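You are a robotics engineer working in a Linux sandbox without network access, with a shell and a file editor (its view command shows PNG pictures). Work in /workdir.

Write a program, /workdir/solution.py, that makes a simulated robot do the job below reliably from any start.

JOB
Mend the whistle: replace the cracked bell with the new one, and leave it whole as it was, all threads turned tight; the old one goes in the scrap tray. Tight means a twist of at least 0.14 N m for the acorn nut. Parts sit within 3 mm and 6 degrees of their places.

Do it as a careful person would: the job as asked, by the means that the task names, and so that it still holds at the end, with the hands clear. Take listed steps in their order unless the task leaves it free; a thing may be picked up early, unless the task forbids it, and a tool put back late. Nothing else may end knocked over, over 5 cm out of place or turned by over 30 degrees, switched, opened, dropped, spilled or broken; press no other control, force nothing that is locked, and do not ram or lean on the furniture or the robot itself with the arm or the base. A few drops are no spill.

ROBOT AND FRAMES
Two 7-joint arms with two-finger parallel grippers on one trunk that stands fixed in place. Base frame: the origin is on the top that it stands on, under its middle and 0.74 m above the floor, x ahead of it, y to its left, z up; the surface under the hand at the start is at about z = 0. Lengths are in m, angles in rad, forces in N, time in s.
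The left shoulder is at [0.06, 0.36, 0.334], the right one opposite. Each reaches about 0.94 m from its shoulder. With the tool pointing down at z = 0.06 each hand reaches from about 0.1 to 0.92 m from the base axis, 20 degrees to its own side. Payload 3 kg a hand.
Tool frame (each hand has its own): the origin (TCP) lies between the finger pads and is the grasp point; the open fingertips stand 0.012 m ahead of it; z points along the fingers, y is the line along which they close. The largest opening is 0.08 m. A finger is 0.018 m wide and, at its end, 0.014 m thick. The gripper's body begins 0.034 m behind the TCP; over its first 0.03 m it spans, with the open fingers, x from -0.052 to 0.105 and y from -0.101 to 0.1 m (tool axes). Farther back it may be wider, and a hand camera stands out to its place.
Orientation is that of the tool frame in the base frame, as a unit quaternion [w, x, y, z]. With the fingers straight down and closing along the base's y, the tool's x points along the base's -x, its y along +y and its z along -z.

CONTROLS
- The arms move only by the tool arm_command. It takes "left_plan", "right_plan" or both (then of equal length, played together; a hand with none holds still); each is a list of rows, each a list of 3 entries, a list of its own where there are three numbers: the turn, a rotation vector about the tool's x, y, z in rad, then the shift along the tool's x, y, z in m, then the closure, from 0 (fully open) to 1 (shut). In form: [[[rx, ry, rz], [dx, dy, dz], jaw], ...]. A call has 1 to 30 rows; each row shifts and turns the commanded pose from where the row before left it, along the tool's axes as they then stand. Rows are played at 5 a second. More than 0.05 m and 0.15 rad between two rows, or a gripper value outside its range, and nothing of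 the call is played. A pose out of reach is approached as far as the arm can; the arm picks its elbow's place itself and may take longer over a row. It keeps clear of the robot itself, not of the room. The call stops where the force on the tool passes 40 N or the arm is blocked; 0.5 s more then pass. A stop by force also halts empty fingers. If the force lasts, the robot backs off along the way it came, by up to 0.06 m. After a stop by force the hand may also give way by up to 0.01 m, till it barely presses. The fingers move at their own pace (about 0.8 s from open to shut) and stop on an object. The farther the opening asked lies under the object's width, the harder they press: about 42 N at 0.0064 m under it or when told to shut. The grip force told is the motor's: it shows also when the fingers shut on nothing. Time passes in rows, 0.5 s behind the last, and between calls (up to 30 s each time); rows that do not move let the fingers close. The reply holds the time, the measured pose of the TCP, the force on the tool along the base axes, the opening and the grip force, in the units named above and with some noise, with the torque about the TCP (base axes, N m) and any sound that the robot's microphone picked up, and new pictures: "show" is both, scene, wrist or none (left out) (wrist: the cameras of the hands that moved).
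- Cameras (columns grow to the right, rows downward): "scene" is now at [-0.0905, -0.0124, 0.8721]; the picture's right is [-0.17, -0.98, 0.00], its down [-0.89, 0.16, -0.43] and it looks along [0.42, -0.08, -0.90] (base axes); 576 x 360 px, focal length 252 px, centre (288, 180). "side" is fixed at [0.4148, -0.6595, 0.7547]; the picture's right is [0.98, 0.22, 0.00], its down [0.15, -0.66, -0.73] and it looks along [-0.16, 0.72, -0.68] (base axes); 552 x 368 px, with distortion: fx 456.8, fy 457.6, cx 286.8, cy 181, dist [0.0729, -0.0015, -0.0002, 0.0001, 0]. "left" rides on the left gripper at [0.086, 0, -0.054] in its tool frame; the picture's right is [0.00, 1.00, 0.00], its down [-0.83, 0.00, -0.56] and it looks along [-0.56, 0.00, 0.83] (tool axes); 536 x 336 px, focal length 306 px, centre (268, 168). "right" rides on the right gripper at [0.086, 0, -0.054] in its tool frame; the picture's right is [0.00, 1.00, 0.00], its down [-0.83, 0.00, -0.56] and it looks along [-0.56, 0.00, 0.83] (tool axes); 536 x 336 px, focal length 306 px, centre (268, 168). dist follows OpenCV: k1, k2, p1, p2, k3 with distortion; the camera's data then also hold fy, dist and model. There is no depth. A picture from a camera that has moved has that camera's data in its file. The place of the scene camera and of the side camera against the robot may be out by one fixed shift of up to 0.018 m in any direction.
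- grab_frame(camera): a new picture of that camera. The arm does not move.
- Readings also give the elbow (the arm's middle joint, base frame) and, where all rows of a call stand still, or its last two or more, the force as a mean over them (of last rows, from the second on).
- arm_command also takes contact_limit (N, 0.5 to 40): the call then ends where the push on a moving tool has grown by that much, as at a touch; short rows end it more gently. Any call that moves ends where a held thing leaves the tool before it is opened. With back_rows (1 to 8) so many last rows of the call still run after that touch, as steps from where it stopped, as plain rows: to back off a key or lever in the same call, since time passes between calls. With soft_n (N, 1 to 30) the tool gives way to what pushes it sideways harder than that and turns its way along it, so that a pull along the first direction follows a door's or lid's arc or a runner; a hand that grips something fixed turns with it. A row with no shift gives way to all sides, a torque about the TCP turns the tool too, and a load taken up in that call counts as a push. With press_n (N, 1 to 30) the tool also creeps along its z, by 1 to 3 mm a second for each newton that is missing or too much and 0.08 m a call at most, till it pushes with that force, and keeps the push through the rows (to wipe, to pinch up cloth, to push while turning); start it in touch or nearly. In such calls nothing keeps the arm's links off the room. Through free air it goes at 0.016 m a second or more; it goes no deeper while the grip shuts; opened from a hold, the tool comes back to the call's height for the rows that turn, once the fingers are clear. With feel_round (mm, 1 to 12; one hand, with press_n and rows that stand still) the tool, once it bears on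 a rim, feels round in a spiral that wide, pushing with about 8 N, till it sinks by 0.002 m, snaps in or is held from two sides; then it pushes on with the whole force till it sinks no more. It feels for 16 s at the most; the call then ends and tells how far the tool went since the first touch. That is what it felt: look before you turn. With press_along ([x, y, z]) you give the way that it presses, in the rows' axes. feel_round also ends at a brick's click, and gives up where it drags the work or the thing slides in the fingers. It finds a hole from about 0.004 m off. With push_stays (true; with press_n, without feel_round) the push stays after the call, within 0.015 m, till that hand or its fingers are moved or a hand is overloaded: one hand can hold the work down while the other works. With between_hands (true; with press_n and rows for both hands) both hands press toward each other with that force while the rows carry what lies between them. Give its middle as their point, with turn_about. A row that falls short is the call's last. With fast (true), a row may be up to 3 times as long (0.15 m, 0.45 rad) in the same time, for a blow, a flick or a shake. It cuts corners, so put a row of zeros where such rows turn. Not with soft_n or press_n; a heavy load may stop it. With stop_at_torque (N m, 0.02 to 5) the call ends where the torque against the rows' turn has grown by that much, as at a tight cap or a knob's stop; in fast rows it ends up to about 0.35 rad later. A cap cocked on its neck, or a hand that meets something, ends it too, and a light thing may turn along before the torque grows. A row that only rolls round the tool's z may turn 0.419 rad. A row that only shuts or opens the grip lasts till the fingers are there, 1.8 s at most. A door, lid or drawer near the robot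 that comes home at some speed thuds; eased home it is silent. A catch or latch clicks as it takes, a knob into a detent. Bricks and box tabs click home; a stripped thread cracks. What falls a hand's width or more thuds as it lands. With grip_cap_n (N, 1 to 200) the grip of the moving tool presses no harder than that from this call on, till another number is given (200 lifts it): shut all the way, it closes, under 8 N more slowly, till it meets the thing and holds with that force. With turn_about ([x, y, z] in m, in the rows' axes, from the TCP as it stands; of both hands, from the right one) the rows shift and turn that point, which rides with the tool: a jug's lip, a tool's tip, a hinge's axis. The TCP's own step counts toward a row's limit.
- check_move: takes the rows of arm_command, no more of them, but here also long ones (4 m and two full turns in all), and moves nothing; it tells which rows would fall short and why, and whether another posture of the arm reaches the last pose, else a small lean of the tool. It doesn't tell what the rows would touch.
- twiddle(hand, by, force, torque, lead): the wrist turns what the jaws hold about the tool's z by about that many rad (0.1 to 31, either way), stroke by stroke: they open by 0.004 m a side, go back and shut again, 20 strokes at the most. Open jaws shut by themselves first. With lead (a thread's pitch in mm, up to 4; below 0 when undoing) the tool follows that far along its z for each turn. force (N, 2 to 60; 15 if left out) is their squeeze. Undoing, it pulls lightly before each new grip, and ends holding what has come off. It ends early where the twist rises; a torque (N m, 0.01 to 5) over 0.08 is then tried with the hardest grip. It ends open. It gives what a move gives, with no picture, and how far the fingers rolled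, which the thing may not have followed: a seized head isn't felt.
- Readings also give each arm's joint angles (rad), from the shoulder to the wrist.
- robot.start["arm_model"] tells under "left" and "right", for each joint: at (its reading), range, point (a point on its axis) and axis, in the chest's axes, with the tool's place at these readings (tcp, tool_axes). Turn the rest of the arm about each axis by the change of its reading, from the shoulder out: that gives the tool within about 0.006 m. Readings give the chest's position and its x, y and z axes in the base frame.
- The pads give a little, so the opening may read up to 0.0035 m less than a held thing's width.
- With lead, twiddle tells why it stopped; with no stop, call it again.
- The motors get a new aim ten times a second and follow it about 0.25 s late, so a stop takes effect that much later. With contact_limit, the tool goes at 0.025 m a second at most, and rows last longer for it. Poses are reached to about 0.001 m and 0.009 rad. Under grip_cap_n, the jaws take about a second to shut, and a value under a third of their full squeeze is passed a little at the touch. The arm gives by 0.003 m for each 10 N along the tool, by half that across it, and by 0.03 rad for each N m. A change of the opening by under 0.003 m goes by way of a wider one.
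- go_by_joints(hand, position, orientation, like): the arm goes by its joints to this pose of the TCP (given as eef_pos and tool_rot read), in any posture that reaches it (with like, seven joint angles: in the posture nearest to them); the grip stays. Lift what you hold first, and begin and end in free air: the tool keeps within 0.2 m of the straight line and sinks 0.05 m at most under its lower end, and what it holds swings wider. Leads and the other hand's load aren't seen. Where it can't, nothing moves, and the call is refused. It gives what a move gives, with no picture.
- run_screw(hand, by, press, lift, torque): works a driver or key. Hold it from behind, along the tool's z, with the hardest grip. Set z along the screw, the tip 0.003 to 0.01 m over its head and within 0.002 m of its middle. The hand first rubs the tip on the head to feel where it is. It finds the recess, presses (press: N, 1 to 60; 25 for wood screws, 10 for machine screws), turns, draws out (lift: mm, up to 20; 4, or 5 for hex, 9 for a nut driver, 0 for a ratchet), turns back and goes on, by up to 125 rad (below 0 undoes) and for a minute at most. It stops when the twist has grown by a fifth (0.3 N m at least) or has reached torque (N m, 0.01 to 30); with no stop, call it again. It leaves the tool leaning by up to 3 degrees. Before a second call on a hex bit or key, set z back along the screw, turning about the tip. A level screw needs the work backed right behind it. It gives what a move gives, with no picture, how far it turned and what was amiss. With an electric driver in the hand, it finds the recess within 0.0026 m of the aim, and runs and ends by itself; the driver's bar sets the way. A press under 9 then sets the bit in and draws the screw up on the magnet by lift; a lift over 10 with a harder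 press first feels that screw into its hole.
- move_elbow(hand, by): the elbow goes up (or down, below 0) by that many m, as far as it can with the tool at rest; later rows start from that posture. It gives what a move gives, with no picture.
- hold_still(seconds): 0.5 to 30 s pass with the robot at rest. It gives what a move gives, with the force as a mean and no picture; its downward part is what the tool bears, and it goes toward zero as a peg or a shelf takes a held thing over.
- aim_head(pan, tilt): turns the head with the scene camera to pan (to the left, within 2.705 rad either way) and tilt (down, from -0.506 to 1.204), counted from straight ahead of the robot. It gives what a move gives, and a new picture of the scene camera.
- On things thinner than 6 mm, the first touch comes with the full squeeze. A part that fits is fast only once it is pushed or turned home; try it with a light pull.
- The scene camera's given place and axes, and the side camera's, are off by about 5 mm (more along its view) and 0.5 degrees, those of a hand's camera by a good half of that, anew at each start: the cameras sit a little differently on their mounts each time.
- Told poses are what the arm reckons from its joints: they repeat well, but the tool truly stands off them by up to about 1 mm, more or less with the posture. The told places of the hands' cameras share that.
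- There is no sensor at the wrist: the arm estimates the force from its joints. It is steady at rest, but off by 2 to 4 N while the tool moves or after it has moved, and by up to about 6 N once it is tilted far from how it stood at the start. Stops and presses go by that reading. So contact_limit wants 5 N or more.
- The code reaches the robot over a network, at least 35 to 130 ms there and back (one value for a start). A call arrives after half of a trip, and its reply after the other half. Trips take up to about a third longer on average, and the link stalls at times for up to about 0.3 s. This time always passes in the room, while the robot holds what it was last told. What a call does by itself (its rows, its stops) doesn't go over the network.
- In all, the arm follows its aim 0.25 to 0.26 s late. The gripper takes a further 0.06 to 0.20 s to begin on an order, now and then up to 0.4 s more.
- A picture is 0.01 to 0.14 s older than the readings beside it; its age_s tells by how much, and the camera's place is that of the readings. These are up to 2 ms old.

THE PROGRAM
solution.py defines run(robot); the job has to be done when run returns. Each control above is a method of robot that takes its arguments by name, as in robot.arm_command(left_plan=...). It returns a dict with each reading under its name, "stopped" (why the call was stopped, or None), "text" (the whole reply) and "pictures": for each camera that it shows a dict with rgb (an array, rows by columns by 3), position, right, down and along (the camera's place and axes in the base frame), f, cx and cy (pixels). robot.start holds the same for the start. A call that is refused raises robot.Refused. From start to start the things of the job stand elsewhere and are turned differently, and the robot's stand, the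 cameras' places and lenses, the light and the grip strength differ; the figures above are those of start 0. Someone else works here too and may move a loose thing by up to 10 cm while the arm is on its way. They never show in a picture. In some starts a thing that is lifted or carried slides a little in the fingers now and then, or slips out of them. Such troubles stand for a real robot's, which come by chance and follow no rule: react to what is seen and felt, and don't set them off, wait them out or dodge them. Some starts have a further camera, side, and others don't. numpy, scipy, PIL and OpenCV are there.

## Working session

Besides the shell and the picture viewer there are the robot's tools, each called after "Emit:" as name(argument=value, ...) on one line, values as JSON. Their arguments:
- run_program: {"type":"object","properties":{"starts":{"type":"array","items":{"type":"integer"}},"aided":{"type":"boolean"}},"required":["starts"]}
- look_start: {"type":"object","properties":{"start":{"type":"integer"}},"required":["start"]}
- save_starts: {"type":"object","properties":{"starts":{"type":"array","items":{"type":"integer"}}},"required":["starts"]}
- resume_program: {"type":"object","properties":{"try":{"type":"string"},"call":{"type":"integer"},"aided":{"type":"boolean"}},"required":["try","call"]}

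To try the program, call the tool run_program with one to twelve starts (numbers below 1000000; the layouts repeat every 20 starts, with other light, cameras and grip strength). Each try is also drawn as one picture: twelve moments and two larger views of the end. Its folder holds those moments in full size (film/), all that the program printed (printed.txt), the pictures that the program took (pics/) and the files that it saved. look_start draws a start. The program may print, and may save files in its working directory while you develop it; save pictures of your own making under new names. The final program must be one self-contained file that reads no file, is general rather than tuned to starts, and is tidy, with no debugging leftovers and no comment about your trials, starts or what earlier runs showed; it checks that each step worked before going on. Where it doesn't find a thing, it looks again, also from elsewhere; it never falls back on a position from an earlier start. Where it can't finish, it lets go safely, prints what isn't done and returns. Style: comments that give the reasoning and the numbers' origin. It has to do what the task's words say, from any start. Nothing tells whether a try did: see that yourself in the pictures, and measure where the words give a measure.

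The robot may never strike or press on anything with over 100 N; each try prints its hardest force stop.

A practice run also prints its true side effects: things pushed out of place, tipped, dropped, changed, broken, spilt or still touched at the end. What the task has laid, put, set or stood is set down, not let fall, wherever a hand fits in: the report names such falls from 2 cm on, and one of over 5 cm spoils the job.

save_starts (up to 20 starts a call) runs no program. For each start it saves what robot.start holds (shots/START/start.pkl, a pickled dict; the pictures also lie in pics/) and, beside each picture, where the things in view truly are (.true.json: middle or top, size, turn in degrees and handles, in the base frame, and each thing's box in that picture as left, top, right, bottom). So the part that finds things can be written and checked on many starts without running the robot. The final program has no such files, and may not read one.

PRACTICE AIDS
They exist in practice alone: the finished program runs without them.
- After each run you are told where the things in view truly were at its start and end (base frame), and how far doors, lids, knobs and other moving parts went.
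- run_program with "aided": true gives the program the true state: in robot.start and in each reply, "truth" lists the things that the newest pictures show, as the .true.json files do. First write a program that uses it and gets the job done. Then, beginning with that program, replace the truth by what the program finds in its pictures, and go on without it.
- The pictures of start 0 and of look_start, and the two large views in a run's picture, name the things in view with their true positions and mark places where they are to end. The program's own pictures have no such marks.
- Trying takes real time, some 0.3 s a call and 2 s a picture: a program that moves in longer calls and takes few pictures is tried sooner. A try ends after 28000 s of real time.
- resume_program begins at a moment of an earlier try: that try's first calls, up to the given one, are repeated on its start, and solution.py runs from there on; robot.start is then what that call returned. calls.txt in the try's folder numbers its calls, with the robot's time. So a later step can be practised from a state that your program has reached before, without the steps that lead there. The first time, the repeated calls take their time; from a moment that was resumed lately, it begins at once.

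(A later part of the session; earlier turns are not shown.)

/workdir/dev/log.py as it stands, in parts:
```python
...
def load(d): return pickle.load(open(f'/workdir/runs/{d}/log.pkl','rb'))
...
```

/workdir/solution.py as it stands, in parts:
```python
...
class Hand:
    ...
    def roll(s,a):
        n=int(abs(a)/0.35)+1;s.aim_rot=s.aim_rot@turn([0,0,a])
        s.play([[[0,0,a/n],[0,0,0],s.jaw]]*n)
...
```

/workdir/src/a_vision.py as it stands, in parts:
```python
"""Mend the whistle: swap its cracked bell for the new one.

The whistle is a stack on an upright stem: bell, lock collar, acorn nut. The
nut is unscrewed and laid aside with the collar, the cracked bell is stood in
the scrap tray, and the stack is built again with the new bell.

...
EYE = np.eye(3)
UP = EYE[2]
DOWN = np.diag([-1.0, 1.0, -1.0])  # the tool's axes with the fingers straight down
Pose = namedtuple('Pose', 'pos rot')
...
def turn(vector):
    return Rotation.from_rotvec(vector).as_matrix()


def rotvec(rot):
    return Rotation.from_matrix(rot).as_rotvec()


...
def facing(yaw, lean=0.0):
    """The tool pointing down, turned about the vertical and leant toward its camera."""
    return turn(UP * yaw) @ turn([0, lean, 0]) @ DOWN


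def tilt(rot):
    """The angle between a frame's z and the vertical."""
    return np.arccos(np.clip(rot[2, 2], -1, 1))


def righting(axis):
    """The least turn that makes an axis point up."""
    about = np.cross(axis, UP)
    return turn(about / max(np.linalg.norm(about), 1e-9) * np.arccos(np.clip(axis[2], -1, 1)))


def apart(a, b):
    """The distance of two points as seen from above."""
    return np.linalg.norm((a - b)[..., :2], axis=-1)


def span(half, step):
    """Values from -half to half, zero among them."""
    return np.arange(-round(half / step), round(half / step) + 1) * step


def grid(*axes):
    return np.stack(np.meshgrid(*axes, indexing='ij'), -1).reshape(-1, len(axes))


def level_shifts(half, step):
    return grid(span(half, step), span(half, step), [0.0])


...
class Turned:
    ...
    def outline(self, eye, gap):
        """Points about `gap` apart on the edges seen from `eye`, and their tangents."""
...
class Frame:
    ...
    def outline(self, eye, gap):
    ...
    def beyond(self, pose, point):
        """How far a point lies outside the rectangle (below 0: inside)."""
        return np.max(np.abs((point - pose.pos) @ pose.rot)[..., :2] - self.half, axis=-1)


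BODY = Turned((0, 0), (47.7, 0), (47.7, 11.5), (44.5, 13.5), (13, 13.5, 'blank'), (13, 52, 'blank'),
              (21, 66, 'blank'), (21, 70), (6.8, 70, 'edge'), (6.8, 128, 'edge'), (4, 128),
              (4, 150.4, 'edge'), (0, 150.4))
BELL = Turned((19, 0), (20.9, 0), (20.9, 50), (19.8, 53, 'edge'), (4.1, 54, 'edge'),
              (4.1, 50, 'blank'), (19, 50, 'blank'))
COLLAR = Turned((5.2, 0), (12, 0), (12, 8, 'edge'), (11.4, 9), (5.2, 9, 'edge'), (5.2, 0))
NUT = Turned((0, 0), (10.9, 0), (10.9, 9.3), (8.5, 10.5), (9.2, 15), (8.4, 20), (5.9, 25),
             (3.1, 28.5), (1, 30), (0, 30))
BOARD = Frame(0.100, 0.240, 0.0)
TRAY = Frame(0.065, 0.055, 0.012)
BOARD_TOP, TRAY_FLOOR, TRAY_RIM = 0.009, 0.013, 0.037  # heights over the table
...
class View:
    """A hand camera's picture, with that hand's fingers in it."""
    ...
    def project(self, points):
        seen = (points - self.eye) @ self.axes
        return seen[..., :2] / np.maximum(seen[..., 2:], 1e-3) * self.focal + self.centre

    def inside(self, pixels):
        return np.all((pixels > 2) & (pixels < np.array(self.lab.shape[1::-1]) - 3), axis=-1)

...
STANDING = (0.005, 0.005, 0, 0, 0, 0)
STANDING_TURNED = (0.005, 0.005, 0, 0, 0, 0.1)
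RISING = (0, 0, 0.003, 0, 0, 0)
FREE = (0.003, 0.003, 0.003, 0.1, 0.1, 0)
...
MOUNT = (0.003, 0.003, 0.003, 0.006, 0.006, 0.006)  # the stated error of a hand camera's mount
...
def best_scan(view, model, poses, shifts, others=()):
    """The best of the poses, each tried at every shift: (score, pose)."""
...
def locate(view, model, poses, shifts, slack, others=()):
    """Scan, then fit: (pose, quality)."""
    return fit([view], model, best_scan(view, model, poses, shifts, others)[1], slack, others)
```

```bash
cd /workdir && cat > src/b_hand.py <<'EOF'


# ---------------------------------------------------------------------- arms

TRAVEL = 0.245  # TCP height at which a carried bell passes 2 cm over the whistle
TOUCH = 7       # N; the force reading strays by up to 4 N while the arm moves
HOLD = 22       # N; ample for parts of under 200 g, and light enough to let go cleanly
HARDEST = 200   # N; lifts the cap on the grip


class Trouble(Exception):
    """A step has not worked; it may be tried again."""


class Hand:
    """One arm. Rows count from the commanded pose, so that is kept here as `aim`."""

    def __init__(self, robot, name):
        self.robot, self.name = robot, name
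        self.side = 1 if name == 'left' else -1
        self.shoulder = np.array([0.06, 0.36 * self.side, 0.334])
        self.reading = robot.start
        self.aim = self.pose
        self.closure = 0.0
        self.mount = None  # the camera's correction, once it has been measured
        self.load = None   # the part in the fingers
        self.hold = None   # its pose in the tool's axes

    @property
    def pose(self):
        quaternion = np.roll(self.reading[self.name + '_tool_rot'], -1)
        return Pose(np.array(self.reading[self.name + '_eef_pos']), Rotation.from_quat(quaternion).as_matrix())

    @property
    def opening(self):
        return self.reading[self.name + '_grip_width']

    @property
    def load_pose(self):
        pos, rot = self.pose
        return Pose(pos + rot @ self.hold.pos, rot @ self.hold.rot)

    @load_pose.setter
    def load_pose(self, pose):
        pos, rot = self.pose
        self.hold = Pose(rot.T @ (pose.pos - pos), rot.T @ pose.rot)

    def rows(self, poses):
        return [[rotvec(a.rot.T @ b.rot).tolist(), (a.rot.T @ (b.pos - a.pos)).tolist(), self.closure]
                for a, b in zip([self.aim, *poses], poses)]

    def reaches(self, poses):
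        try:
            return self.robot.check_move(**{self.name + '_plan': self.rows(poses)})['text'].startswith('every')
        except self.robot.Refused:
            return False

    def follow(self, poses, **options):
        """Play one row for each pose. Returns why the arm stopped early, or None."""
        for first in range(0, len(poses), 30):
            piece = poses[first:first + 30]
            self.reading = self.robot.arm_command(**{self.name + '_plan': self.rows(piece)}, **options)
            stopped = self.reading['stopped']
            self.aim = self.pose if stopped else piece[-1]
            if self.load and self.opening < 0.015:  # no part is under 18 mm across, the stem is 14 at most
                part, self.load = self.load, None
                part.last_seen, part.pose = self.pose.pos, None
                raise Trouble(f'the {part.name} slipped out of the fingers')
            if stopped:
                return stopped
        return None

    def move(self, pos, rot=None, step=0.03, **options):
        """Go in a straight line. Returns why the arm stopped early, or None."""
        start, goal = self.aim, Pose(pos, self.aim.rot if rot is None else rot)
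        swing = rotvec(start.rot.T @ goal.rot)
        n = int(max(np.linalg.norm(goal.pos - start.pos) / step, np.linalg.norm(swing) / 0.14)) + 1
        return self.follow([Pose(start.pos + (goal.pos - start.pos) * k / n, start.rot @ turn(swing * k / n))
                            for k in range(1, n + 1)], **options)

    def go(self, pos, rot=None, within=0.003, **options):
        """Move and make sure of arriving: the arm can fall short without a stop."""
        rot = self.aim.rot if rot is None else rot
        for _ in range(3):
            stopped = self.move(pos, rot, **options)
            miss, twist = np.linalg.norm(self.pose.pos - pos), np.linalg.norm(rotvec(self.pose.rot.T @ rot))
            if not stopped and miss < within and twist < max(0.008, 10 * within):
                return
            self.aim = self.pose  # so the next move adds just what is missing
            if stopped and 'contact_limit' not in options:
                break
        if miss > 0.003 or twist > 0.05:
            raise Trouble(f'the {self.name} hand stopped {miss * 1000:.0f} mm short of its aim')
        self.aim = Pose(pos, rot)

    def settle(self, pos, rot=None):
        self.go(pos, rot, within=0.0004)

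    def travel(self, pos, rot):
        """Go up, across, and to a pose that is itself over everything."""
        height = max(TRAVEL, pos[2])
        if apart(self.aim.pos, pos) > 0.02:
            if self.aim.pos[2] < height - 0.002:
                self.go(np.r_[self.aim.pos[:2], height])
            self.go(np.r_[pos[:2], self.aim.pos[2]], rot)
        elif self.aim.pos[2] < pos[2] - 0.002:
            self.go(np.r_[self.aim.pos[:2], pos[2]])
        self.go(pos, rot)

    def park(self):
        """Stand aside, well over the leaflet and out of the other arm's way."""
        self.go(np.r_[self.aim.pos[:2], max(0.40, self.aim.pos[2])])
        self.go(np.array([0.40, 0.55 * self.side, 0.40]), DOWN, step=0.04)

    def open(self, width=0.08):
        self.load = None
        self.closure = float(max(0, 1 - width / 0.08))
        self.follow([self.aim])

    def shut(self, force):
        self.closure = 1.0
        self.follow([self.aim], grip_cap_n=force)

    def look(self):
        """A picture after a row of rest, since pictures are older than their readings."""
        self.follow([self.aim], show='wrist')
        mount = np.zeros(6) if self.mount is None else self.mount
        return View(self.reading['pictures'][self.name], self.pose, self.opening, mount)

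    def screw(self, axis, angle, sink=0.0, step=0.3, **options):
        """Turn clockwise about an upright axis while going down by `sink`."""
        if tilt(self.aim.rot @ DOWN) > 1e-6 or apart(self.aim.pos, axis) > 1e-6:
            step = min(step, 0.14)  # only a pure roll may take longer rows
        n = int(abs(angle) / step) + 1
        pos, rot = self.aim
        turns = [(turn(-UP * angle * k / n), sink * k / n) for k in range(1, n + 1)]
        return self.follow([Pose(axis + by @ (pos - axis) - UP * down, by @ rot) for by, down in turns], **options)


def hand_boxes(opening):
    """Fingers, palm and camera arm as boxes in the tool's axes, from the maker's figures."""
    wide = opening / 2 + 0.022
    return np.array([[[-0.011, -wide, -0.034], [0.011, wide, 0.012]],
                     [[-0.052, -0.101, -0.110], [0.052, 0.101, -0.034]],
                     [[0.000, -0.025, -0.090], [0.105, 0.025, -0.034]]])


def clearance(tool, opening, balls):
    """The least gap between the hand and any of the balls (x, y, z, radius)."""
    centres = (balls[:, :3] - tool.pos) @ tool.rot
    return min(np.min(np.linalg.norm(centres - np.clip(centres, low, high), axis=1) - balls[:, 3])
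               for low, high in hand_boxes(opening))
EOF
cat > src/c_job.py <<'EOF'


# ----------------------------------------------------------------------- job

SEEN = 0.5        # fit quality from which a thing counts as seen
OVER_STEM = 0.21  # TCP height for a look at the stem: clear of a part perched on its tip
PITCH = 0.00125   # the stem's end is an M8 thread
STROKE = 3.0      # what the wrist turns in one go, evenly about straight ahead
TIGHT = 0.25      # N m; the 0.14 asked for, and 0.1 for the noise of the torque reading
TRIES = 6


class Part:
    """A part of the stack. Its pose is that of its foot, None while it is lost."""

    def __init__(self, name, shape, seat, waist, grip, ceiling=0.0):
        self.name, self.shape, self.model = name, shape, [(shape, 0.0)]
        self.seat = seat        # its foot's height on the whistle
        self.waist = waist      # where the pads bear on it
        self.grip = grip        # where the TCP is then
        self.ceiling = ceiling  # where the stem's tip meets it from below
        self.pose = self.last_seen = None

    @property
    def perch(self):
        """Its foot's height on the whistle when it rests on the stem's tip."""
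        return BODY.height - self.ceiling

    def balls(self):
        radius, height = self.shape.radius, self.shape.height
        inset = min(radius, height) / 2
        return [[*(self.pose.pos + self.pose.rot[:, 2] * z), radius * 1.15] for z in np.linspace(inset, height - inset, 3)]


class Job:
    def __init__(self, robot):
        self.robot = robot
        self.hands = [Hand(robot, 'right'), Hand(robot, 'left')]
        self.hand = None
        # Nut and collar are held with the fingertips 1 mm over their foot; a bell is
        # held near its top, where the palm is still 2 cm clear of it.
        self.nut = Part('acorn nut', NUT, 0.1433, 0.005, 0.0132)
        self.collar = Part('lock collar', COLLAR, 0.1344, 0.005, 0.0128)
        self.old = Part('cracked bell', BELL, 0.080, 0.043, 0.043, ceiling=0.050)
        self.new = Part('new bell', BELL, 0.080, 0.043, 0.043, ceiling=0.050)
        self.parts = [self.nut, self.collar, self.old, self.new]
        self.stack = [self.old, self.collar, self.nut]  # what is on the stem, from below
        self.whistle = self.board = self.tray = None
        self.failures = []  # (hand, tool pose) of attempts that went wrong
        self.attempt = None

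    # ---- seeing

    def whistle_model(self, without=None):
        parts = [part for part in self.stack if part is not without]
        return [(BODY, 0.0)] + [(part.shape, part.seat) for part in parts]

    def scenery(self, without=None):
        """What may hide a thing, as (model, pose)."""
        things = [(part.model, part.pose) for part in self.parts
                  if part is not without and part.pose and part not in self.stack and part is not self.hand.load]
        if self.hand.load and self.hand.load is not without:
            things.append((self.hand.load.model, self.hand.load_pose))
        return things

    def lookouts(self):
        """Pictures from high up that each take in the board and the table round it."""
        middle = np.array([0.30, 0.03, 0]) if self.board is None else self.board.pos
        for dx, dy in ((0, 0), (0, 0.15), (0, -0.15), (0.12, 0), (-0.06, 0)):
            # Leant by 0.45 the camera looks nearly straight down.
            pose = Pose(np.array([middle[0] + 0.04 + dx, middle[1] + dy, 0.42]), facing(0, 0.45))
            if self.hand.reaches([pose]):
                self.hand.travel(*pose)
                yield self.hand.look()

    def find_whistle(self):
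        """Search everywhere within reach."""
        tiles = [Pose(pos, EYE) for pos in grid(np.arange(0.10, 0.62, 0.06), span(0.42, 0.06), [BOARD_TOP])]
        for view in self.lookouts():
            pose, quality = locate(view, self.whistle_model(self.nut), tiles, level_shifts(0.03, 0.0025), STANDING)
            if quality > SEEN:
                self.whistle = pose
                return view
        raise Trouble('the whistle was not found')

    def see_whistle(self, view, without=None):
        """Measure the whistle anew, near where it was."""
        others = self.scenery()
        if without is not None and without.pose and without in self.stack:
            others.append((without.model, without.pose))
        pose, quality = locate(view, self.whistle_model(without), [self.whistle], level_shifts(0.012, 0.001),
                               STANDING, others)
        if quality < SEEN:
            self.whistle = None
            raise Trouble('the whistle is not where it was')
        self.whistle = pose

    def over_stem(self, height):
        return np.r_[self.whistle.pos[:2], height]

    def calibrate(self):
        """Measure the camera's mount: only with the right one do views from all round agree."""
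        hand, model, views = self.hand, self.whistle_model(self.nut), []
        if self.nut in self.stack and self.nut.pose is None:
            model = self.whistle_model()
        for height, yaw in ((0.30, 0), (OVER_STEM, -1.2), (OVER_STEM, 1.2), (OVER_STEM, 0)):
            hand.travel(self.over_stem(height), facing(yaw))
            views.append(hand.look())
            if len(views) == 1:
                self.see_whistle(views[0])
        pose, quality = fit(views, model, self.whistle, STANDING, mount_slack=MOUNT,
                            reaches=(14, 12, 10, 8, 6, 4, 3, 2, 2, 2))
        if quality < SEEN:
            raise Trouble(f'the views of the {hand.name} camera do not agree')
        self.whistle, hand.mount = pose, views[0].mount

    def see_on_stem(self, view, part):
        """The part's pose if it is on the stem: threaded over it, or perched on its tip."""
        others = [(self.whistle_model(part), self.whistle)]
        seat = Pose(self.whistle.pos + UP * part.seat, EYE)
        heights = np.outer(np.arange(-0.001, part.perch - part.seat + 0.001, 0.0003), UP)
        threaded, quality = locate(view, part.model, [seat], heights, RISING, others)
        if quality < SEEN + 0.15:
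            tip = self.whistle.pos + UP * BODY.height
            leans = [turn(lean) for lean in level_shifts(0.45, 0.15)]
            poses = [Pose(tip - rot[:, 2] * part.ceiling, rot) for rot in leans]
            shifts = grid(span(0.009, 0.001), span(0.009, 0.001), span(0.002, 0.001))
            perched, better = locate(view, part.model, poses, shifts, FREE, others)
            if better > max(quality, SEEN) + 0.1:
                return perched
        return threaded if quality > SEEN else None

    def check_stem(self, part):
        """Look whether a part is on the stem, and note it."""
        self.hand.open()
        self.hand.travel(self.over_stem(OVER_STEM), DOWN)
        view = self.hand.look()
        self.see_whistle(view, part)
        pose = self.see_on_stem(view, part)
        self.stack = [other for other in self.stack if other is not part]
        if pose is None and part.pose and apart(part.pose.pos, self.whistle.pos) < BELL.radius:
            part.last_seen, part.pose = part.pose.pos, None
        elif pose:
            part.pose = pose
            if self.is_home(part):
                self.stack.append(part)
        return pose is not None

    def rise(self, part):
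        """How far a part on the stem stands over its seat."""
        return part.pose.pos[2] - self.whistle.pos[2] - part.seat

    def is_home(self, part):
        """Seated, or for the nut at least a turn onto its thread."""
        most = part.perch - part.seat - 1.5 * PITCH if part is self.nut else 0.0015
        return apart(part.pose.pos, self.whistle.pos) < 0.001 and self.rise(part) < most

    def see_tray(self, view):
        poses = [Pose(np.r_[self.board.pos[:2], TRAY_RIM], self.board.rot @ turn(UP * yaw)) for yaw in span(1.5, 0.1)]
        shifts = grid(span(0.15, 0.003), span(0.27, 0.003), [0.0]) @ self.board.rot.T
        pose, quality = locate(view, [(TRAY, 0.0)], poses, shifts, STANDING_TURNED)
        self.tray = pose if quality > SEEN else None
        return self.tray

    def floor(self, pos):
        """The height of what lies under a point."""
        if apart(pos, self.whistle.pos) < BODY.radius:
            return BOARD_TOP + 0.0135
        if self.tray and TRAY.beyond(self.tray, pos) < 0:
            return TRAY_FLOOR
        return BOARD_TOP if BOARD.beyond(self.board, pos) < 0 else 0.0

    def see_loose(self, view, part, pos, half=0.012):
        """A part standing near a place: (pose, quality)."""
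        others = [(self.whistle_model(), self.whistle), *self.scenery(part)]
        pose = Pose(np.r_[pos[:2], self.floor(pos)], EYE)
        step = 1.5 * np.linalg.norm(view.eye - pose.pos) / view.focal[0]
        return locate(view, part.model, [pose], level_shifts(half, step), STANDING, others)

    def sightings(self, view, part):
        """Places in a picture that look like the part, the likeliest first."""
        others = [(self.whistle_model(), self.whistle), *self.scenery(part)]
        tiles = self.board.pos + grid(np.arange(-0.24, 0.17, 0.04), span(0.40, 0.04), [0.0]) @ self.board.rot.T
        found = []
        for tile in tiles[view.inside(view.project(tiles))]:
            pose = Pose(np.r_[tile[:2], self.floor(tile)], EYE)
            found.append(best_scan(view, part.model, [pose], level_shifts(0.02, 0.002), others))
        places = [pose.pos for _, pose in others]
        for _, pose in sorted(found, key=lambda entry: -entry[0])[:12]:
            if all(apart(pose.pos, place) > 0.018 for place in places):
                places.append(pose.pos)
                yield self.see_loose(view, part, pose.pos)

    def find(self, part):
        """Look for a lost part: on the stem, then from high up."""
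        self.use(self.whistle.pos)
        if part.last_seen is not None and apart(part.last_seen, self.whistle.pos) < 0.04 and self.check_stem(part):
            return
        for view in self.lookouts():
            pose, quality = max(self.sightings(view, part), key=lambda entry: entry[1], default=(None, 0))
            if quality > SEEN + 0.1:
                part.pose = pose
                return
        raise Trouble(f'the {part.name} was not found')

    def see_load(self, view):
        """Measure whether the held part has slid or swung between the pads.

        From one picture a shift along the line of sight is hard to tell, so the
        part is taken to slide along the fingers and swing about the pads only.
        """
        hand, part = self.hand, self.hand.load
        model, (pos, rot) = [(part.shape, -part.waist)], hand.load_pose
        waist = Pose(pos + rot[:, 2] * part.waist, rot)
        pose, quality = fit([view], model, waist, (0, 0.001, 0, 0, 0, 0), reaches=(2, 2))
        swung = [Pose(waist.pos, turn(hand.pose.rot[:, 1] * angle) @ rot) for angle in span(0.6, 0.06)]
        slides = np.outer(span(0.014, 0.0004), hand.pose.rot[:, 2])
        moved, better = locate(view, model, swung, slides, (0, 0.001, 0.003, 0.02, 0.1, 0))
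        if better > quality + 0.1:
            pose, quality = moved, better
        if quality > SEEN - 0.1:
            hand.load_pose = Pose(pose.pos - pose.rot[:, 2] * part.waist, pose.rot)
        return quality > SEEN - 0.1

    def see_resting_load(self, view, height):
        """Measure the held part while its foot is at a known height, which settles its depth."""
        hand, part = self.hand, self.hand.load
        pos, rot = hand.load_pose
        shifts = grid(span(0.004, 0.0004), span(0.0012, 0.0004), [0.0]) @ rot.T
        pose, quality = locate(view, part.model, [Pose(np.r_[pos[:2], height], rot)], shifts, STANDING)
        if quality > SEEN:
            hand.load_pose = pose

    # ---- planning

    def use(self, *places):
        """Work with the hand that suits these places; an arm cannot fold up near its own base."""
        def cost(hand):
            cramped = sum(max(0, 0.31 - apart(hand.shoulder, place)) for place in places)
            failed = sum(other is hand and min(apart(pose.pos, place) for place in places) < 0.05
                         for other, pose in self.failures)
            return 30 * cramped + 0.3 * failed + 0.2 * hand.side + 0.2 * (hand is not self.hand)

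        hand = min(self.hands, key=cost)
        if hand is not self.hand:
            for other in self.hands:
                if other is not hand:
                    other.park()
            self.hand = hand
        if hand.mount is None and self.whistle:
            self.calibrate()

    def obstacles(self, without):
        """The whistle with its lever, the tray's rim and the loose parts, as balls."""
        ring = [np.array([np.cos(a), np.sin(a), 0]) for a in np.arange(0, 2 * np.pi, 0.3)]
        top = BODY.height + 0.012 if self.nut in self.stack else BODY.height - 0.012
        balls = [[*(self.whistle.pos + UP * z), 0.022] for z in np.linspace(0.02, top, 10)]
        balls += [[*(self.whistle.pos + 0.036 * way), 0.017] for way in ring]
        balls += [[*(self.whistle.pos + 0.043 * way + UP * 0.063), 0.011] for way in ring]  # the lever, at any turn
        if self.tray:
            rim = TRAY.outline(None, 0.003)[0] * 0.95 - UP * 0.005
            balls += [[*(self.tray.pos + self.tray.rot @ point), 0.005] for point in rim]
        for part in self.parts:
            if part is not without and part.pose and part not in self.stack:
                balls += part.balls()
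        return np.array(balls)

    def leaflet(self):
        """The nearest that the leaflet can stand: from the board's far edge, leaning back by 36 degrees."""
        y, z = grid(span(0.45, 0.02), np.arange(0, 0.27, 0.02)).T
        return np.c_[self.board.pos * [1, 1, 0] + np.c_[BOARD.half[0] + 0.73 * z, y, z] @ self.board.rot.T, 0 * z]

    def plan(self, part, options, opening):
        """The cheapest of the options (cost, tool pose) that is clear of everything and within reach."""
        things, leaflet, ranked = self.obstacles(part), self.leaflet(), []
        for cost, tool in options:
            room = clearance(tool, opening, things)
            if room > 0.002:
                cost += 60 * max(0, 0.025 - room) + 150 * max(0, 0.02 - clearance(tool, opening, leaflet))
                cost += 20 * max(0, 0.31 - apart(self.hand.shoulder, tool.pos))
                cost += sum(hand is self.hand and apart(pose.pos, tool.pos) < 0.03
                            and np.linalg.norm(rotvec(pose.rot.T @ tool.rot)) < 0.5 for hand, pose in self.failures)
                ranked.append((cost, tool))
        self.attempt = (self.hand, options[0][1])
        for _, tool in sorted(ranked, key=lambda entry: entry[0])[:60]:
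            if self.hand.reaches([Pose(np.r_[tool.pos[:2], TRAVEL], tool.rot), tool]):
                self.attempt = (self.hand, tool)
                return tool
        raise Trouble(f'the {self.hand.name} hand has no way to handle the {part.name} there')

    def holding_upright(self, foot, yaw):
        """The tool pose that stands the held part upright on a point."""
        hold = self.hand.hold
        rot = righting(facing(yaw) @ hold.rot[:, 2]) @ facing(yaw)
        return Pose(foot - rot @ hold.pos, rot)

    def free_places(self, part):
        """Places on the board, clear of everything and not far from the whistle: (cost, point)."""
        things, places = self.obstacles(part), []
        for pos in self.board.pos + grid(span(0.075, 0.015), span(0.21, 0.015), [0.0]) @ self.board.rot.T:
            room = np.min(apart(things[:, :3], pos) - things[:, 3]) - part.shape.radius
            if room > 0.02 and TRAY.beyond(self.tray, pos) > 0.03:
                edge = BOARD.beyond(self.board, pos) + part.shape.radius
                places.append((30 * max(0, 0.05 - room) + 10 * max(0, edge + 0.03) + 2 * apart(pos, self.whistle.pos), pos))
        return sorted(places, key=lambda entry: entry[0])[:50]

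    def tray_places(self):
        middle = np.r_[self.tray.pos[:2], TRAY_FLOOR]
        return [(20 * np.linalg.norm(shift), middle + shift) for shift in level_shifts(0.015, 0.015) @ self.tray.rot.T]

    # ---- handling

    def close_on(self, part, force=HOLD):
        """Shut the fingers and check by their opening that the part is between them."""
        hand = self.hand
        hand.shut(force)
        if not -0.005 < hand.opening - 2 * part.shape.radius < 0.003:
            raise Trouble(f'the fingers did not close on the {part.name}')

    def take(self, part, force=HOLD):
        """Grip the part that stands between the open fingers, and note how it sits in them."""
        hand = self.hand
        self.close_on(part, force)
        hand.load = part
        # The same pose, but with x and y lying like the tool's.
        along = righting(hand.pose.rot @ DOWN @ UP) @ hand.pose.rot @ DOWN
        hand.load_pose = Pose(part.pose.pos, righting(part.pose.rot[:, 2]).T @ along)
        self.see_resting_load(hand.look(), part.pose.pos[2])

    def pick_from_stem(self, part):
        hand = self.hand
        if not self.check_stem(part):
            raise Trouble(f'the {part.name} is not on the stem')
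        pos, rot = part.pose
        tool = Pose(pos + rot[:, 2] * part.grip, righting(rot[:, 2]).T @ DOWN)
        self.attempt = (hand, tool)
        hand.open(2 * part.shape.radius + 0.02)
        hand.go(tool.pos + rot[:, 2] * (OVER_STEM - tool.pos[2]), tool.rot)
        hand.go(tool.pos, contact_limit=TOUCH + 2)
        if part is self.nut and part in self.stack:
            self.unscrew()
        else:
            hand.settle(*tool)
            self.take(part)
        self.stack = [other for other in self.stack if other is not part]
        clear = BODY.height + self.whistle.pos[2] + 0.01 - hand.load_pose.pos[2]
        hand.go(hand.aim.pos + UP * clear, step=0.005, contact_limit=TOUCH + 3)

    def pick_loose(self, part):
        """Close in on a part, and measure it anew at each stop in case it has been moved."""
        hand, opening = self.hand, 2 * part.shape.radius + 0.024
        foot = part.pose.pos
        options = [(0.2 * abs(yaw), Pose(foot + UP * part.grip, facing(yaw))) for yaw in span(1.6, 0.2)]
        tool = self.plan(part, options, opening)

        def measure():
            pose, quality = self.see_loose(hand.look(), part, part.pose.pos)
            if quality < SEEN:
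                part.last_seen, part.pose = part.pose.pos, None
                raise Trouble(f'the {part.name} is not where it was')
            part.pose = pose
            return pose.pos + UP * part.grip

        hand.open()
        hand.travel(np.r_[foot[:2], TRAVEL], tool.rot)
        grip = measure()
        hand.open(opening)
        hand.go(grip + UP * (part.shape.height - part.grip + 0.035), contact_limit=TOUCH + 3)
        grip = measure()
        hand.go(np.r_[grip[:2], hand.aim.pos[2]])
        hand.go(grip + UP * 0.001, step=0.01, contact_limit=TOUCH + 1)
        hand.settle(measure())
        self.take(part)
        hand.go(hand.aim.pos + UP * 0.03, step=0.01)

    def pick(self, part, goal):
        """Take a part from wherever it is, with a hand that also reaches the goal."""
        self.use(part.pose.pos, goal)
        if apart(part.pose.pos, self.whistle.pos) < BELL.radius:
            self.pick_from_stem(part)
        else:
            self.pick_loose(part)

    def let_go(self, height):
        """Open, and draw the fingers slowly up past the part."""
        hand, part = self.hand, self.hand.load
        part.pose = hand.load_pose
        hand.open(2 * part.shape.radius + 0.02)
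        hand.go(hand.aim.pos + UP * 0.025, step=0.005)
        hand.go(np.r_[hand.aim.pos[:2], max(height, hand.aim.pos[2])])

    def set_down(self, places):
        """Stand the held part on one of the places; let go only once it is down."""
        hand, part = self.hand, self.hand.load
        options = [(cost + 0.2 * abs(yaw), self.holding_upright(foot, yaw))
                   for cost, foot in places for yaw in span(1.6, 0.4)]
        tool = self.plan(part, options, 2 * part.shape.radius + 0.03)
        foot = tool.pos + tool.rot @ hand.hold.pos
        yaw = rotvec(righting(tool.rot @ DOWN @ UP) @ tool.rot @ DOWN)[2]
        hand.travel(np.r_[tool.pos[:2], TRAVEL], tool.rot)
        hand.go(tool.pos + UP * 0.03, contact_limit=TOUCH + 3)
        self.see_load(hand.look())
        tool = self.holding_upright(foot, yaw)
        hand.go(tool.pos + UP * 0.01, tool.rot)
        for _ in range(3):
            hand.move(tool.pos - UP * 0.005, step=0.002, contact_limit=TOUCH)
            if hand.pose.pos[2] < tool.pos[2] + 0.004:
                break
        else:
            raise Trouble(f'the {part.name} did not come down on its place')
        self.let_go(foot[2] + part.shape.height + 0.05)
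        pose, quality = self.see_loose(hand.look(), part, foot)
        part.last_seen, part.pose = foot, pose if quality > SEEN else None
        if part.pose is None:
            raise Trouble(f'the {part.name} does not stand where it was put')

    # ---- the nut

    def see_nut(self):
        """Measure the whistle and the nut's height, with the open fingers round the nut."""
        view = self.hand.look()
        self.see_whistle(view, self.nut)
        start = Pose(self.over_stem(self.nut.pose.pos[2]), EYE)
        pose, quality = locate(view, self.nut.model, [start], np.outer(span(0.0015, 0.0003), UP), RISING,
                               [(self.whistle_model(self.nut), self.whistle)])
        if quality < SEEN - 0.1:
            self.nut.last_seen, self.nut.pose = start.pos, None
            raise Trouble('the acorn nut is not on its thread')
        self.nut.pose = pose
        return self.rise(self.nut)

    def wind_back(self, yaw):
        """Open round the nut, swing to the start of a stroke, and return the nut's rise."""
        hand = self.hand
        hand.open(2 * NUT.radius + 0.012)
        hand.screw(hand.aim.pos, rotvec(hand.aim.rot @ DOWN)[2] - yaw, step=0.4)
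        hand.go(self.over_stem(self.nut.pose.pos[2] + self.nut.grip), facing(yaw))
        rise = self.see_nut()
        hand.settle(self.nut.pose.pos + UP * self.nut.grip, facing(yaw))
        return rise

    def comes_free(self):
        """Pull on the held nut. The arm gives 3 mm for 10 N, less than the whistle weighs."""
        hand = self.hand
        start, height = hand.aim.pos, hand.pose.pos[2]
        hand.move(np.r_[start[:2], start[2] + 0.003], step=0.0015)
        if hand.pose.pos[2] - height > 0.0015:
            return True
        hand.move(start)
        return False

    def unscrew(self):
        """Undo the nut stroke by stroke, following its thread; ends with it in the fingers."""
        hand, nut, lead = self.hand, self.nut, PITCH * STROKE / (2 * np.pi)
        for _ in range(24):  # twice the strokes that the thread is long
            rise = self.wind_back(-STROKE / 2)
            self.take(nut, HARDEST)
            hand.screw(self.whistle.pos * [1, 1, 0] + 0 * UP if False else hand.aim.pos, -0.2, step=0.05)
            hand.screw(hand.aim.pos, 0.2 - STROKE, -lead)
            nut.pose = Pose(nut.pose.pos + UP * lead, EYE)
            if rise > (nut.perch - nut.seat) / 2 and self.comes_free():
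                return
        raise Trouble('the acorn nut does not come off')

    def catch_thread(self):
        """Turn the nut, pressed lightly on the stem's tip; true once a pull shows that it holds."""
        hand, lead = self.hand, PITCH * STROKE / (2 * np.pi)
        hand.move(hand.aim.pos - UP * 0.001)
        hand.screw(self.whistle.pos, STROKE, lead)
        return not self.comes_free()

    def tighten(self):
        """Run the nut down and pull it tight.

        The grip is capped so that the fingers slip at about twice the twist asked
        for, before the whistle turns on the board and far before the thread strips.
        """
        hand, nut = self.hand, self.nut
        seated = 0
        for _ in range(30):
            rise = self.wind_back(STROKE / 2)
            seated += rise < PITCH / 4
            if seated > 3:
                return
            self.close_on(nut)
            left = max(rise, 0) / PITCH * 2 * np.pi
            angle = min(STROKE, left + 1.0)
            sink = PITCH * min(angle, left) / (2 * np.pi)
            hand.screw(hand.aim.pos, angle, sink, step=0.3 if left > STROKE + 1 else 0.1, stop_at_torque=TIGHT)
            nut.pose = Pose(nut.pose.pos - UP * sink, EYE)
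        raise Trouble('the acorn nut does not go down to its seat')

    # ---- the steps

    def survey(self):
        self.use(np.array([0.30, 0.03, 0]))
        view = self.find_whistle()
        self.use(self.whistle.pos)
        poses = [Pose(self.whistle.pos, turn(UP * yaw)) for yaw in span(0.4, 0.02)]
        for view in self.lookouts():
            if self.board is None:
                pose, quality = locate(view, [(BOARD, 0.0)], poses, level_shifts(0.11, 0.003), STANDING_TURNED)
                self.board = pose if quality > SEEN - 0.1 else None
            if self.board and self.see_tray(view):
                break
        else:
            raise Trouble('the board or the scrap tray was not found')
        self.find(self.new)
        for part in self.stack:
            part.pose = Pose(self.whistle.pos + UP * part.seat, EYE)

    def lay_aside(self, part):
        if part.pose is None:
            self.find(part)
        if apart(part.pose.pos, self.whistle.pos) < BODY.radius + part.shape.radius:
            self.pick(part, self.whistle.pos)
            self.set_down(self.free_places(part))

    def scrap(self, part):
        if part.pose is None:
            self.find(part)
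        if TRAY.beyond(self.tray, part.pose.pos) > -part.shape.radius:
            self.pick(part, self.tray.pos)
            self.set_down(self.tray_places())

    def thread_on(self, part):
        """Lower the held part over the stem. The hole is a fraction of a mm wider than the stem."""
        hand, is_nut = self.hand, part is self.nut
        yaw = STROKE / 2 if is_nut else 0.0
        height = BOARD_TOP + BODY.height + 0.012
        self.attempt = (hand, self.holding_upright(self.over_stem(height), yaw))
        hand.travel(*self.attempt[1])
        for nudge in np.array([[0, 0], [0, 0], [1, 0], [-1, 0], [0, 1], [0, -1], [2, 0], [-2, 0]]) * 0.0008:
            view = hand.look()
            self.see_load(view)
            self.see_whistle(view)
            tool = self.holding_upright(self.over_stem(height) + facing(yaw)[:, :2] @ nudge, yaw)
            hand.settle(*tool)
            seat = BOARD_TOP + part.seat
            for _ in range(3):
                hand.move(tool.pos - UP * (height - seat + 0.003), step=0.003, contact_limit=TOUCH)
                foot = hand.load_pose.pos[2] - BOARD_TOP
                if abs(foot - part.perch) < 0.003 or foot < part.seat + 0.002:
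                    break
            if self.catch_thread() if is_nut else foot < part.perch - 0.005:
                return
            if not is_nut:
                self.see_resting_load(hand.look(), BOARD_TOP + part.perch)
            height = BOARD_TOP + part.perch + 0.005
            hand.go(hand.aim.pos + UP * 0.005)
            hand.go(*self.holding_upright(self.over_stem(height), yaw))
        raise Trouble(f'the {part.name} does not go onto the stem')

    def put_on(self, part):
        if part.pose is None:
            self.find(part)
        if part not in self.stack:
            self.pick(part, self.whistle.pos)
            self.thread_on(part)
            if part is self.nut:
                part.pose = self.hand.load_pose
                self.stack.append(part)
                self.tighten()
                return
            self.let_go(OVER_STEM)
            self.check_stem(part)
            if part not in self.stack:
                raise Trouble(f'the {part.name} does not sit on its seat')

    def recover(self):
        """Get back to an empty hand over everything."""
        hand = self.hand
        if self.attempt:
            self.failures.append(self.attempt)
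        hand.aim = hand.pose
        if hand.load is None:
            hand.open(min(0.08, max(hand.opening + 0.02, 0.05)))
            self.robot.hold_still(seconds=2)  # what fell comes to rest
        hand.go(np.r_[hand.aim.pos[:2], max(hand.aim.pos[2], TRAVEL)], step=0.01)
        if self.whistle is None:
            self.find_whistle()
        if hand.load:
            self.set_down(self.free_places(hand.load))

    def persist(self, step, *arguments):
        """Do a step; after trouble, recover and begin it again from what is then seen."""
        for k in range(TRIES):
            try:
                if k:
                    self.recover()
                self.attempt = None
                step(*arguments)
                return True
            except (Trouble, self.robot.Refused) as trouble:
                print(f'Trouble: {trouble}.')
        return False


def run(robot):
    job = Job(robot)
    steps = [('finding the things', job.survey),
             ('taking off the acorn nut', job.lay_aside, job.nut),
             ('taking off the lock collar', job.lay_aside, job.collar),
             ('putting the cracked bell in the scrap tray', job.scrap, job.old),
             ('fitting the new bell', job.put_on, job.new),
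             ('fitting the lock collar', job.put_on, job.collar),
             ('fitting and tightening the acorn nut', job.put_on, job.nut)]
    for k, (_, step, *arguments) in enumerate(steps):
        if not job.persist(step, *arguments):
            print('Not done: ' + '; '.join(text for text, *_ in steps[k:]) + '.')
            break
    else:
        print('The whistle is mended.')
    job.hand.open(0.05)
    job.hand.go(np.r_[job.hand.aim.pos[:2], 0.33], step=0.01)
EOF
sed -i 's/self.whistle.pos \* \[1, 1, 0\] + 0 \* UP if False else hand.aim.pos/hand.aim.pos/' src/c_job.py
cat > dev/probe.py <<'EOF'


# ======== development probe (not part of the program)
import sys,pickle,traceback
np.set_printoptions(precision=1,suppress=True,linewidth=200)
_LOG=open('dbg.txt','w');_J=[None];_T={};_V=[];_R=[None]
def _p(*a): print('%.0f'%(_R[0]['t'] if _R[0] else 0),*a,file=_LOG,flush=True)
_NAMES={id(BODY):'whistle body',id(COLLAR):'lock collar',id(NUT):'acorn nut',id(BELL):'bell',id(BOARD):'whistle board',id(TRAY):'scrap tray'}
_fit=fit
def fit(views,model,pose,slack,*a,**k):
    r=_fit(views,model,pose,slack,*a,**k);f=sys._getframe(1);f=f.f_back if f.f_code.co_name=='locate' else f
    s,z=model[0];n=_NAMES[id(s)];c=r[0].pos+r[0].rot[:,2]*(z+s.height/2)+(np.array([0,-.001,0]) if s is BODY else 0)
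    ts=[t for m,t in _T.items() if n in m];e=''
    if ts: t=min(ts,key=lambda t:np.linalg.norm(c-t['centre']));e='err %s tilt %.0f/%s'%((c-t['centre'])*1e3,np.degrees(tilt(r[0].rot)),t['tilt'])
    _p('   fit #%d'%(len(_V)-1),f.f_code.co_name,n,'q %.2f'%r[1],c*1e3,e);return r
_follow=Hand.follow
def follow(s,poses,**o):
    try: return _follow(s,poses,**o)
    finally:
        r=_R[0]=s.reading;_T.update({t['name']:t for t in r.get('truth',[]) if 'centre' in t})
        snd=[l for l in r['text'].split('\n') if any(w in l.lower() for w in('sound','hear','thud','crack','click')) and 'truth' not in l and 'cracked bell' not in l]
        if r['stopped'] or snd: _p('   stop',s.pose.pos*1e3,(r['stopped'] or '')[:60],snd,'F',r[s.name+'_force'])
Hand.follow=follow
_look=Hand.look
def look(s):
    v=_look(s);_V.append(dict(tag=sys._getframe(1).f_code.co_name,hand=s.name,pic=s.reading['pictures'][s.name],truth=s.reading.get('truth'),pos=s.pose.pos,rot=s.pose.rot,width=s.opening,mount=v.mount));return v
Hand.look=look
def _trace(name):
    f=getattr(Job,name)
    def g(s,*a,**k):
        _p(name,*[x.name for x in a if isinstance(x,Part)],s.hand.name if s.hand else '')
        try: r=f(s,*a,**k)
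        except Trouble as t: _p('  !',name,t);raise
        if name=='wind_back' and _T: _p('  rise %.2f'%(r*1e3),'rel',(_T['acorn nut']['yaw']-_T['whistle body']['yaw']+180)%360-180,'body',_T['whistle body']['yaw']+90,'M',s.hand.reading[s.hand.name+'_moment'])
        if name in('take',): _p('  hold',s.hand.hold.pos*1e3,s.hand.opening,s.hand.reading[s.hand.name+'_finger_force'])
        if name in('comes_free','catch_thread'): _p('  ->',r)
        return r
    setattr(Job,name,g)
for _n in('survey','find','calibrate','check_stem','pick_from_stem','pick_loose','take','set_down','thread_on','catch_thread','comes_free','wind_back','tighten','unscrew','recover','let_go'): _trace(_n)
_run=run
def run(robot):
    try: _run(robot)
    except Exception: traceback.print_exc(file=sys.stdout)
    finally: pickle.dump(_V,open('log.pkl','wb'))
EOF
cat > mk.sh <<'EOF'
#!/bin/bash
cd /workdir; cat src/a_vision.py src/b_hand.py src/c_job.py > final.py; cat final.py "$@" > solution.py; python3 -m pyflakes final.py 2>/dev/null; python3 -c "import ast;ast.parse(open('solution.py').read())"
EOF
chmod +x mk.sh; ./mk.sh dev/probe.py; wc -l final.py
```

```text
1098 final.py
```

Emit:
run_program(starts=[2], aided=true)

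```text
start 2: the program ran to its end; ended at 703 s after 525 calls; force stops 0; side effects: none; picture: runs/016_start2/film.png
truly, at the start (base frame, m): new bell middle [0.376, 0.206, 0.036], turned -106.0 degrees; lock collar middle [0.31, 0.07, 0.147], turned -90.0 degrees; acorn nut middle [0.31, 0.07, 0.167], turned -90.0 degrees; cracked bell middle [0.31, 0.07, 0.116], turned -90.0 degrees; scrap tray top [0.3, -0.08, 0.013], turned 90.0 degrees; leaflet middle [0.547, 0.078, 0.133], turned -82.0 degrees
truly, at the end (base frame, m): new bell middle [0.315, 0.072, 0.116], turned -108.0 degrees; lock collar middle [0.315, 0.072, 0.147], turned -91.0 degrees; acorn nut middle [0.314, 0.072, 0.167], turned 13.0 degrees; cracked bell middle [0.301, -0.069, 0.04], turned -89.0 degrees; scrap tray top [0.301, -0.079, 0.013], turned 90.0 degrees; whistle body middle [0.314, 0.071, 0.085], turned -91.0 degrees; whistle board middle [0.301, 0.071, 0.005], turned -90.0 degrees; leaflet middle [0.547, 0.078, 0.133], turned -82.0 degrees; scrap tray middle [0.301, -0.079, 0.023], turned -90.0 degrees
Trouble: the new bell slipped out of the fingers.
The whistle is mended.
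```

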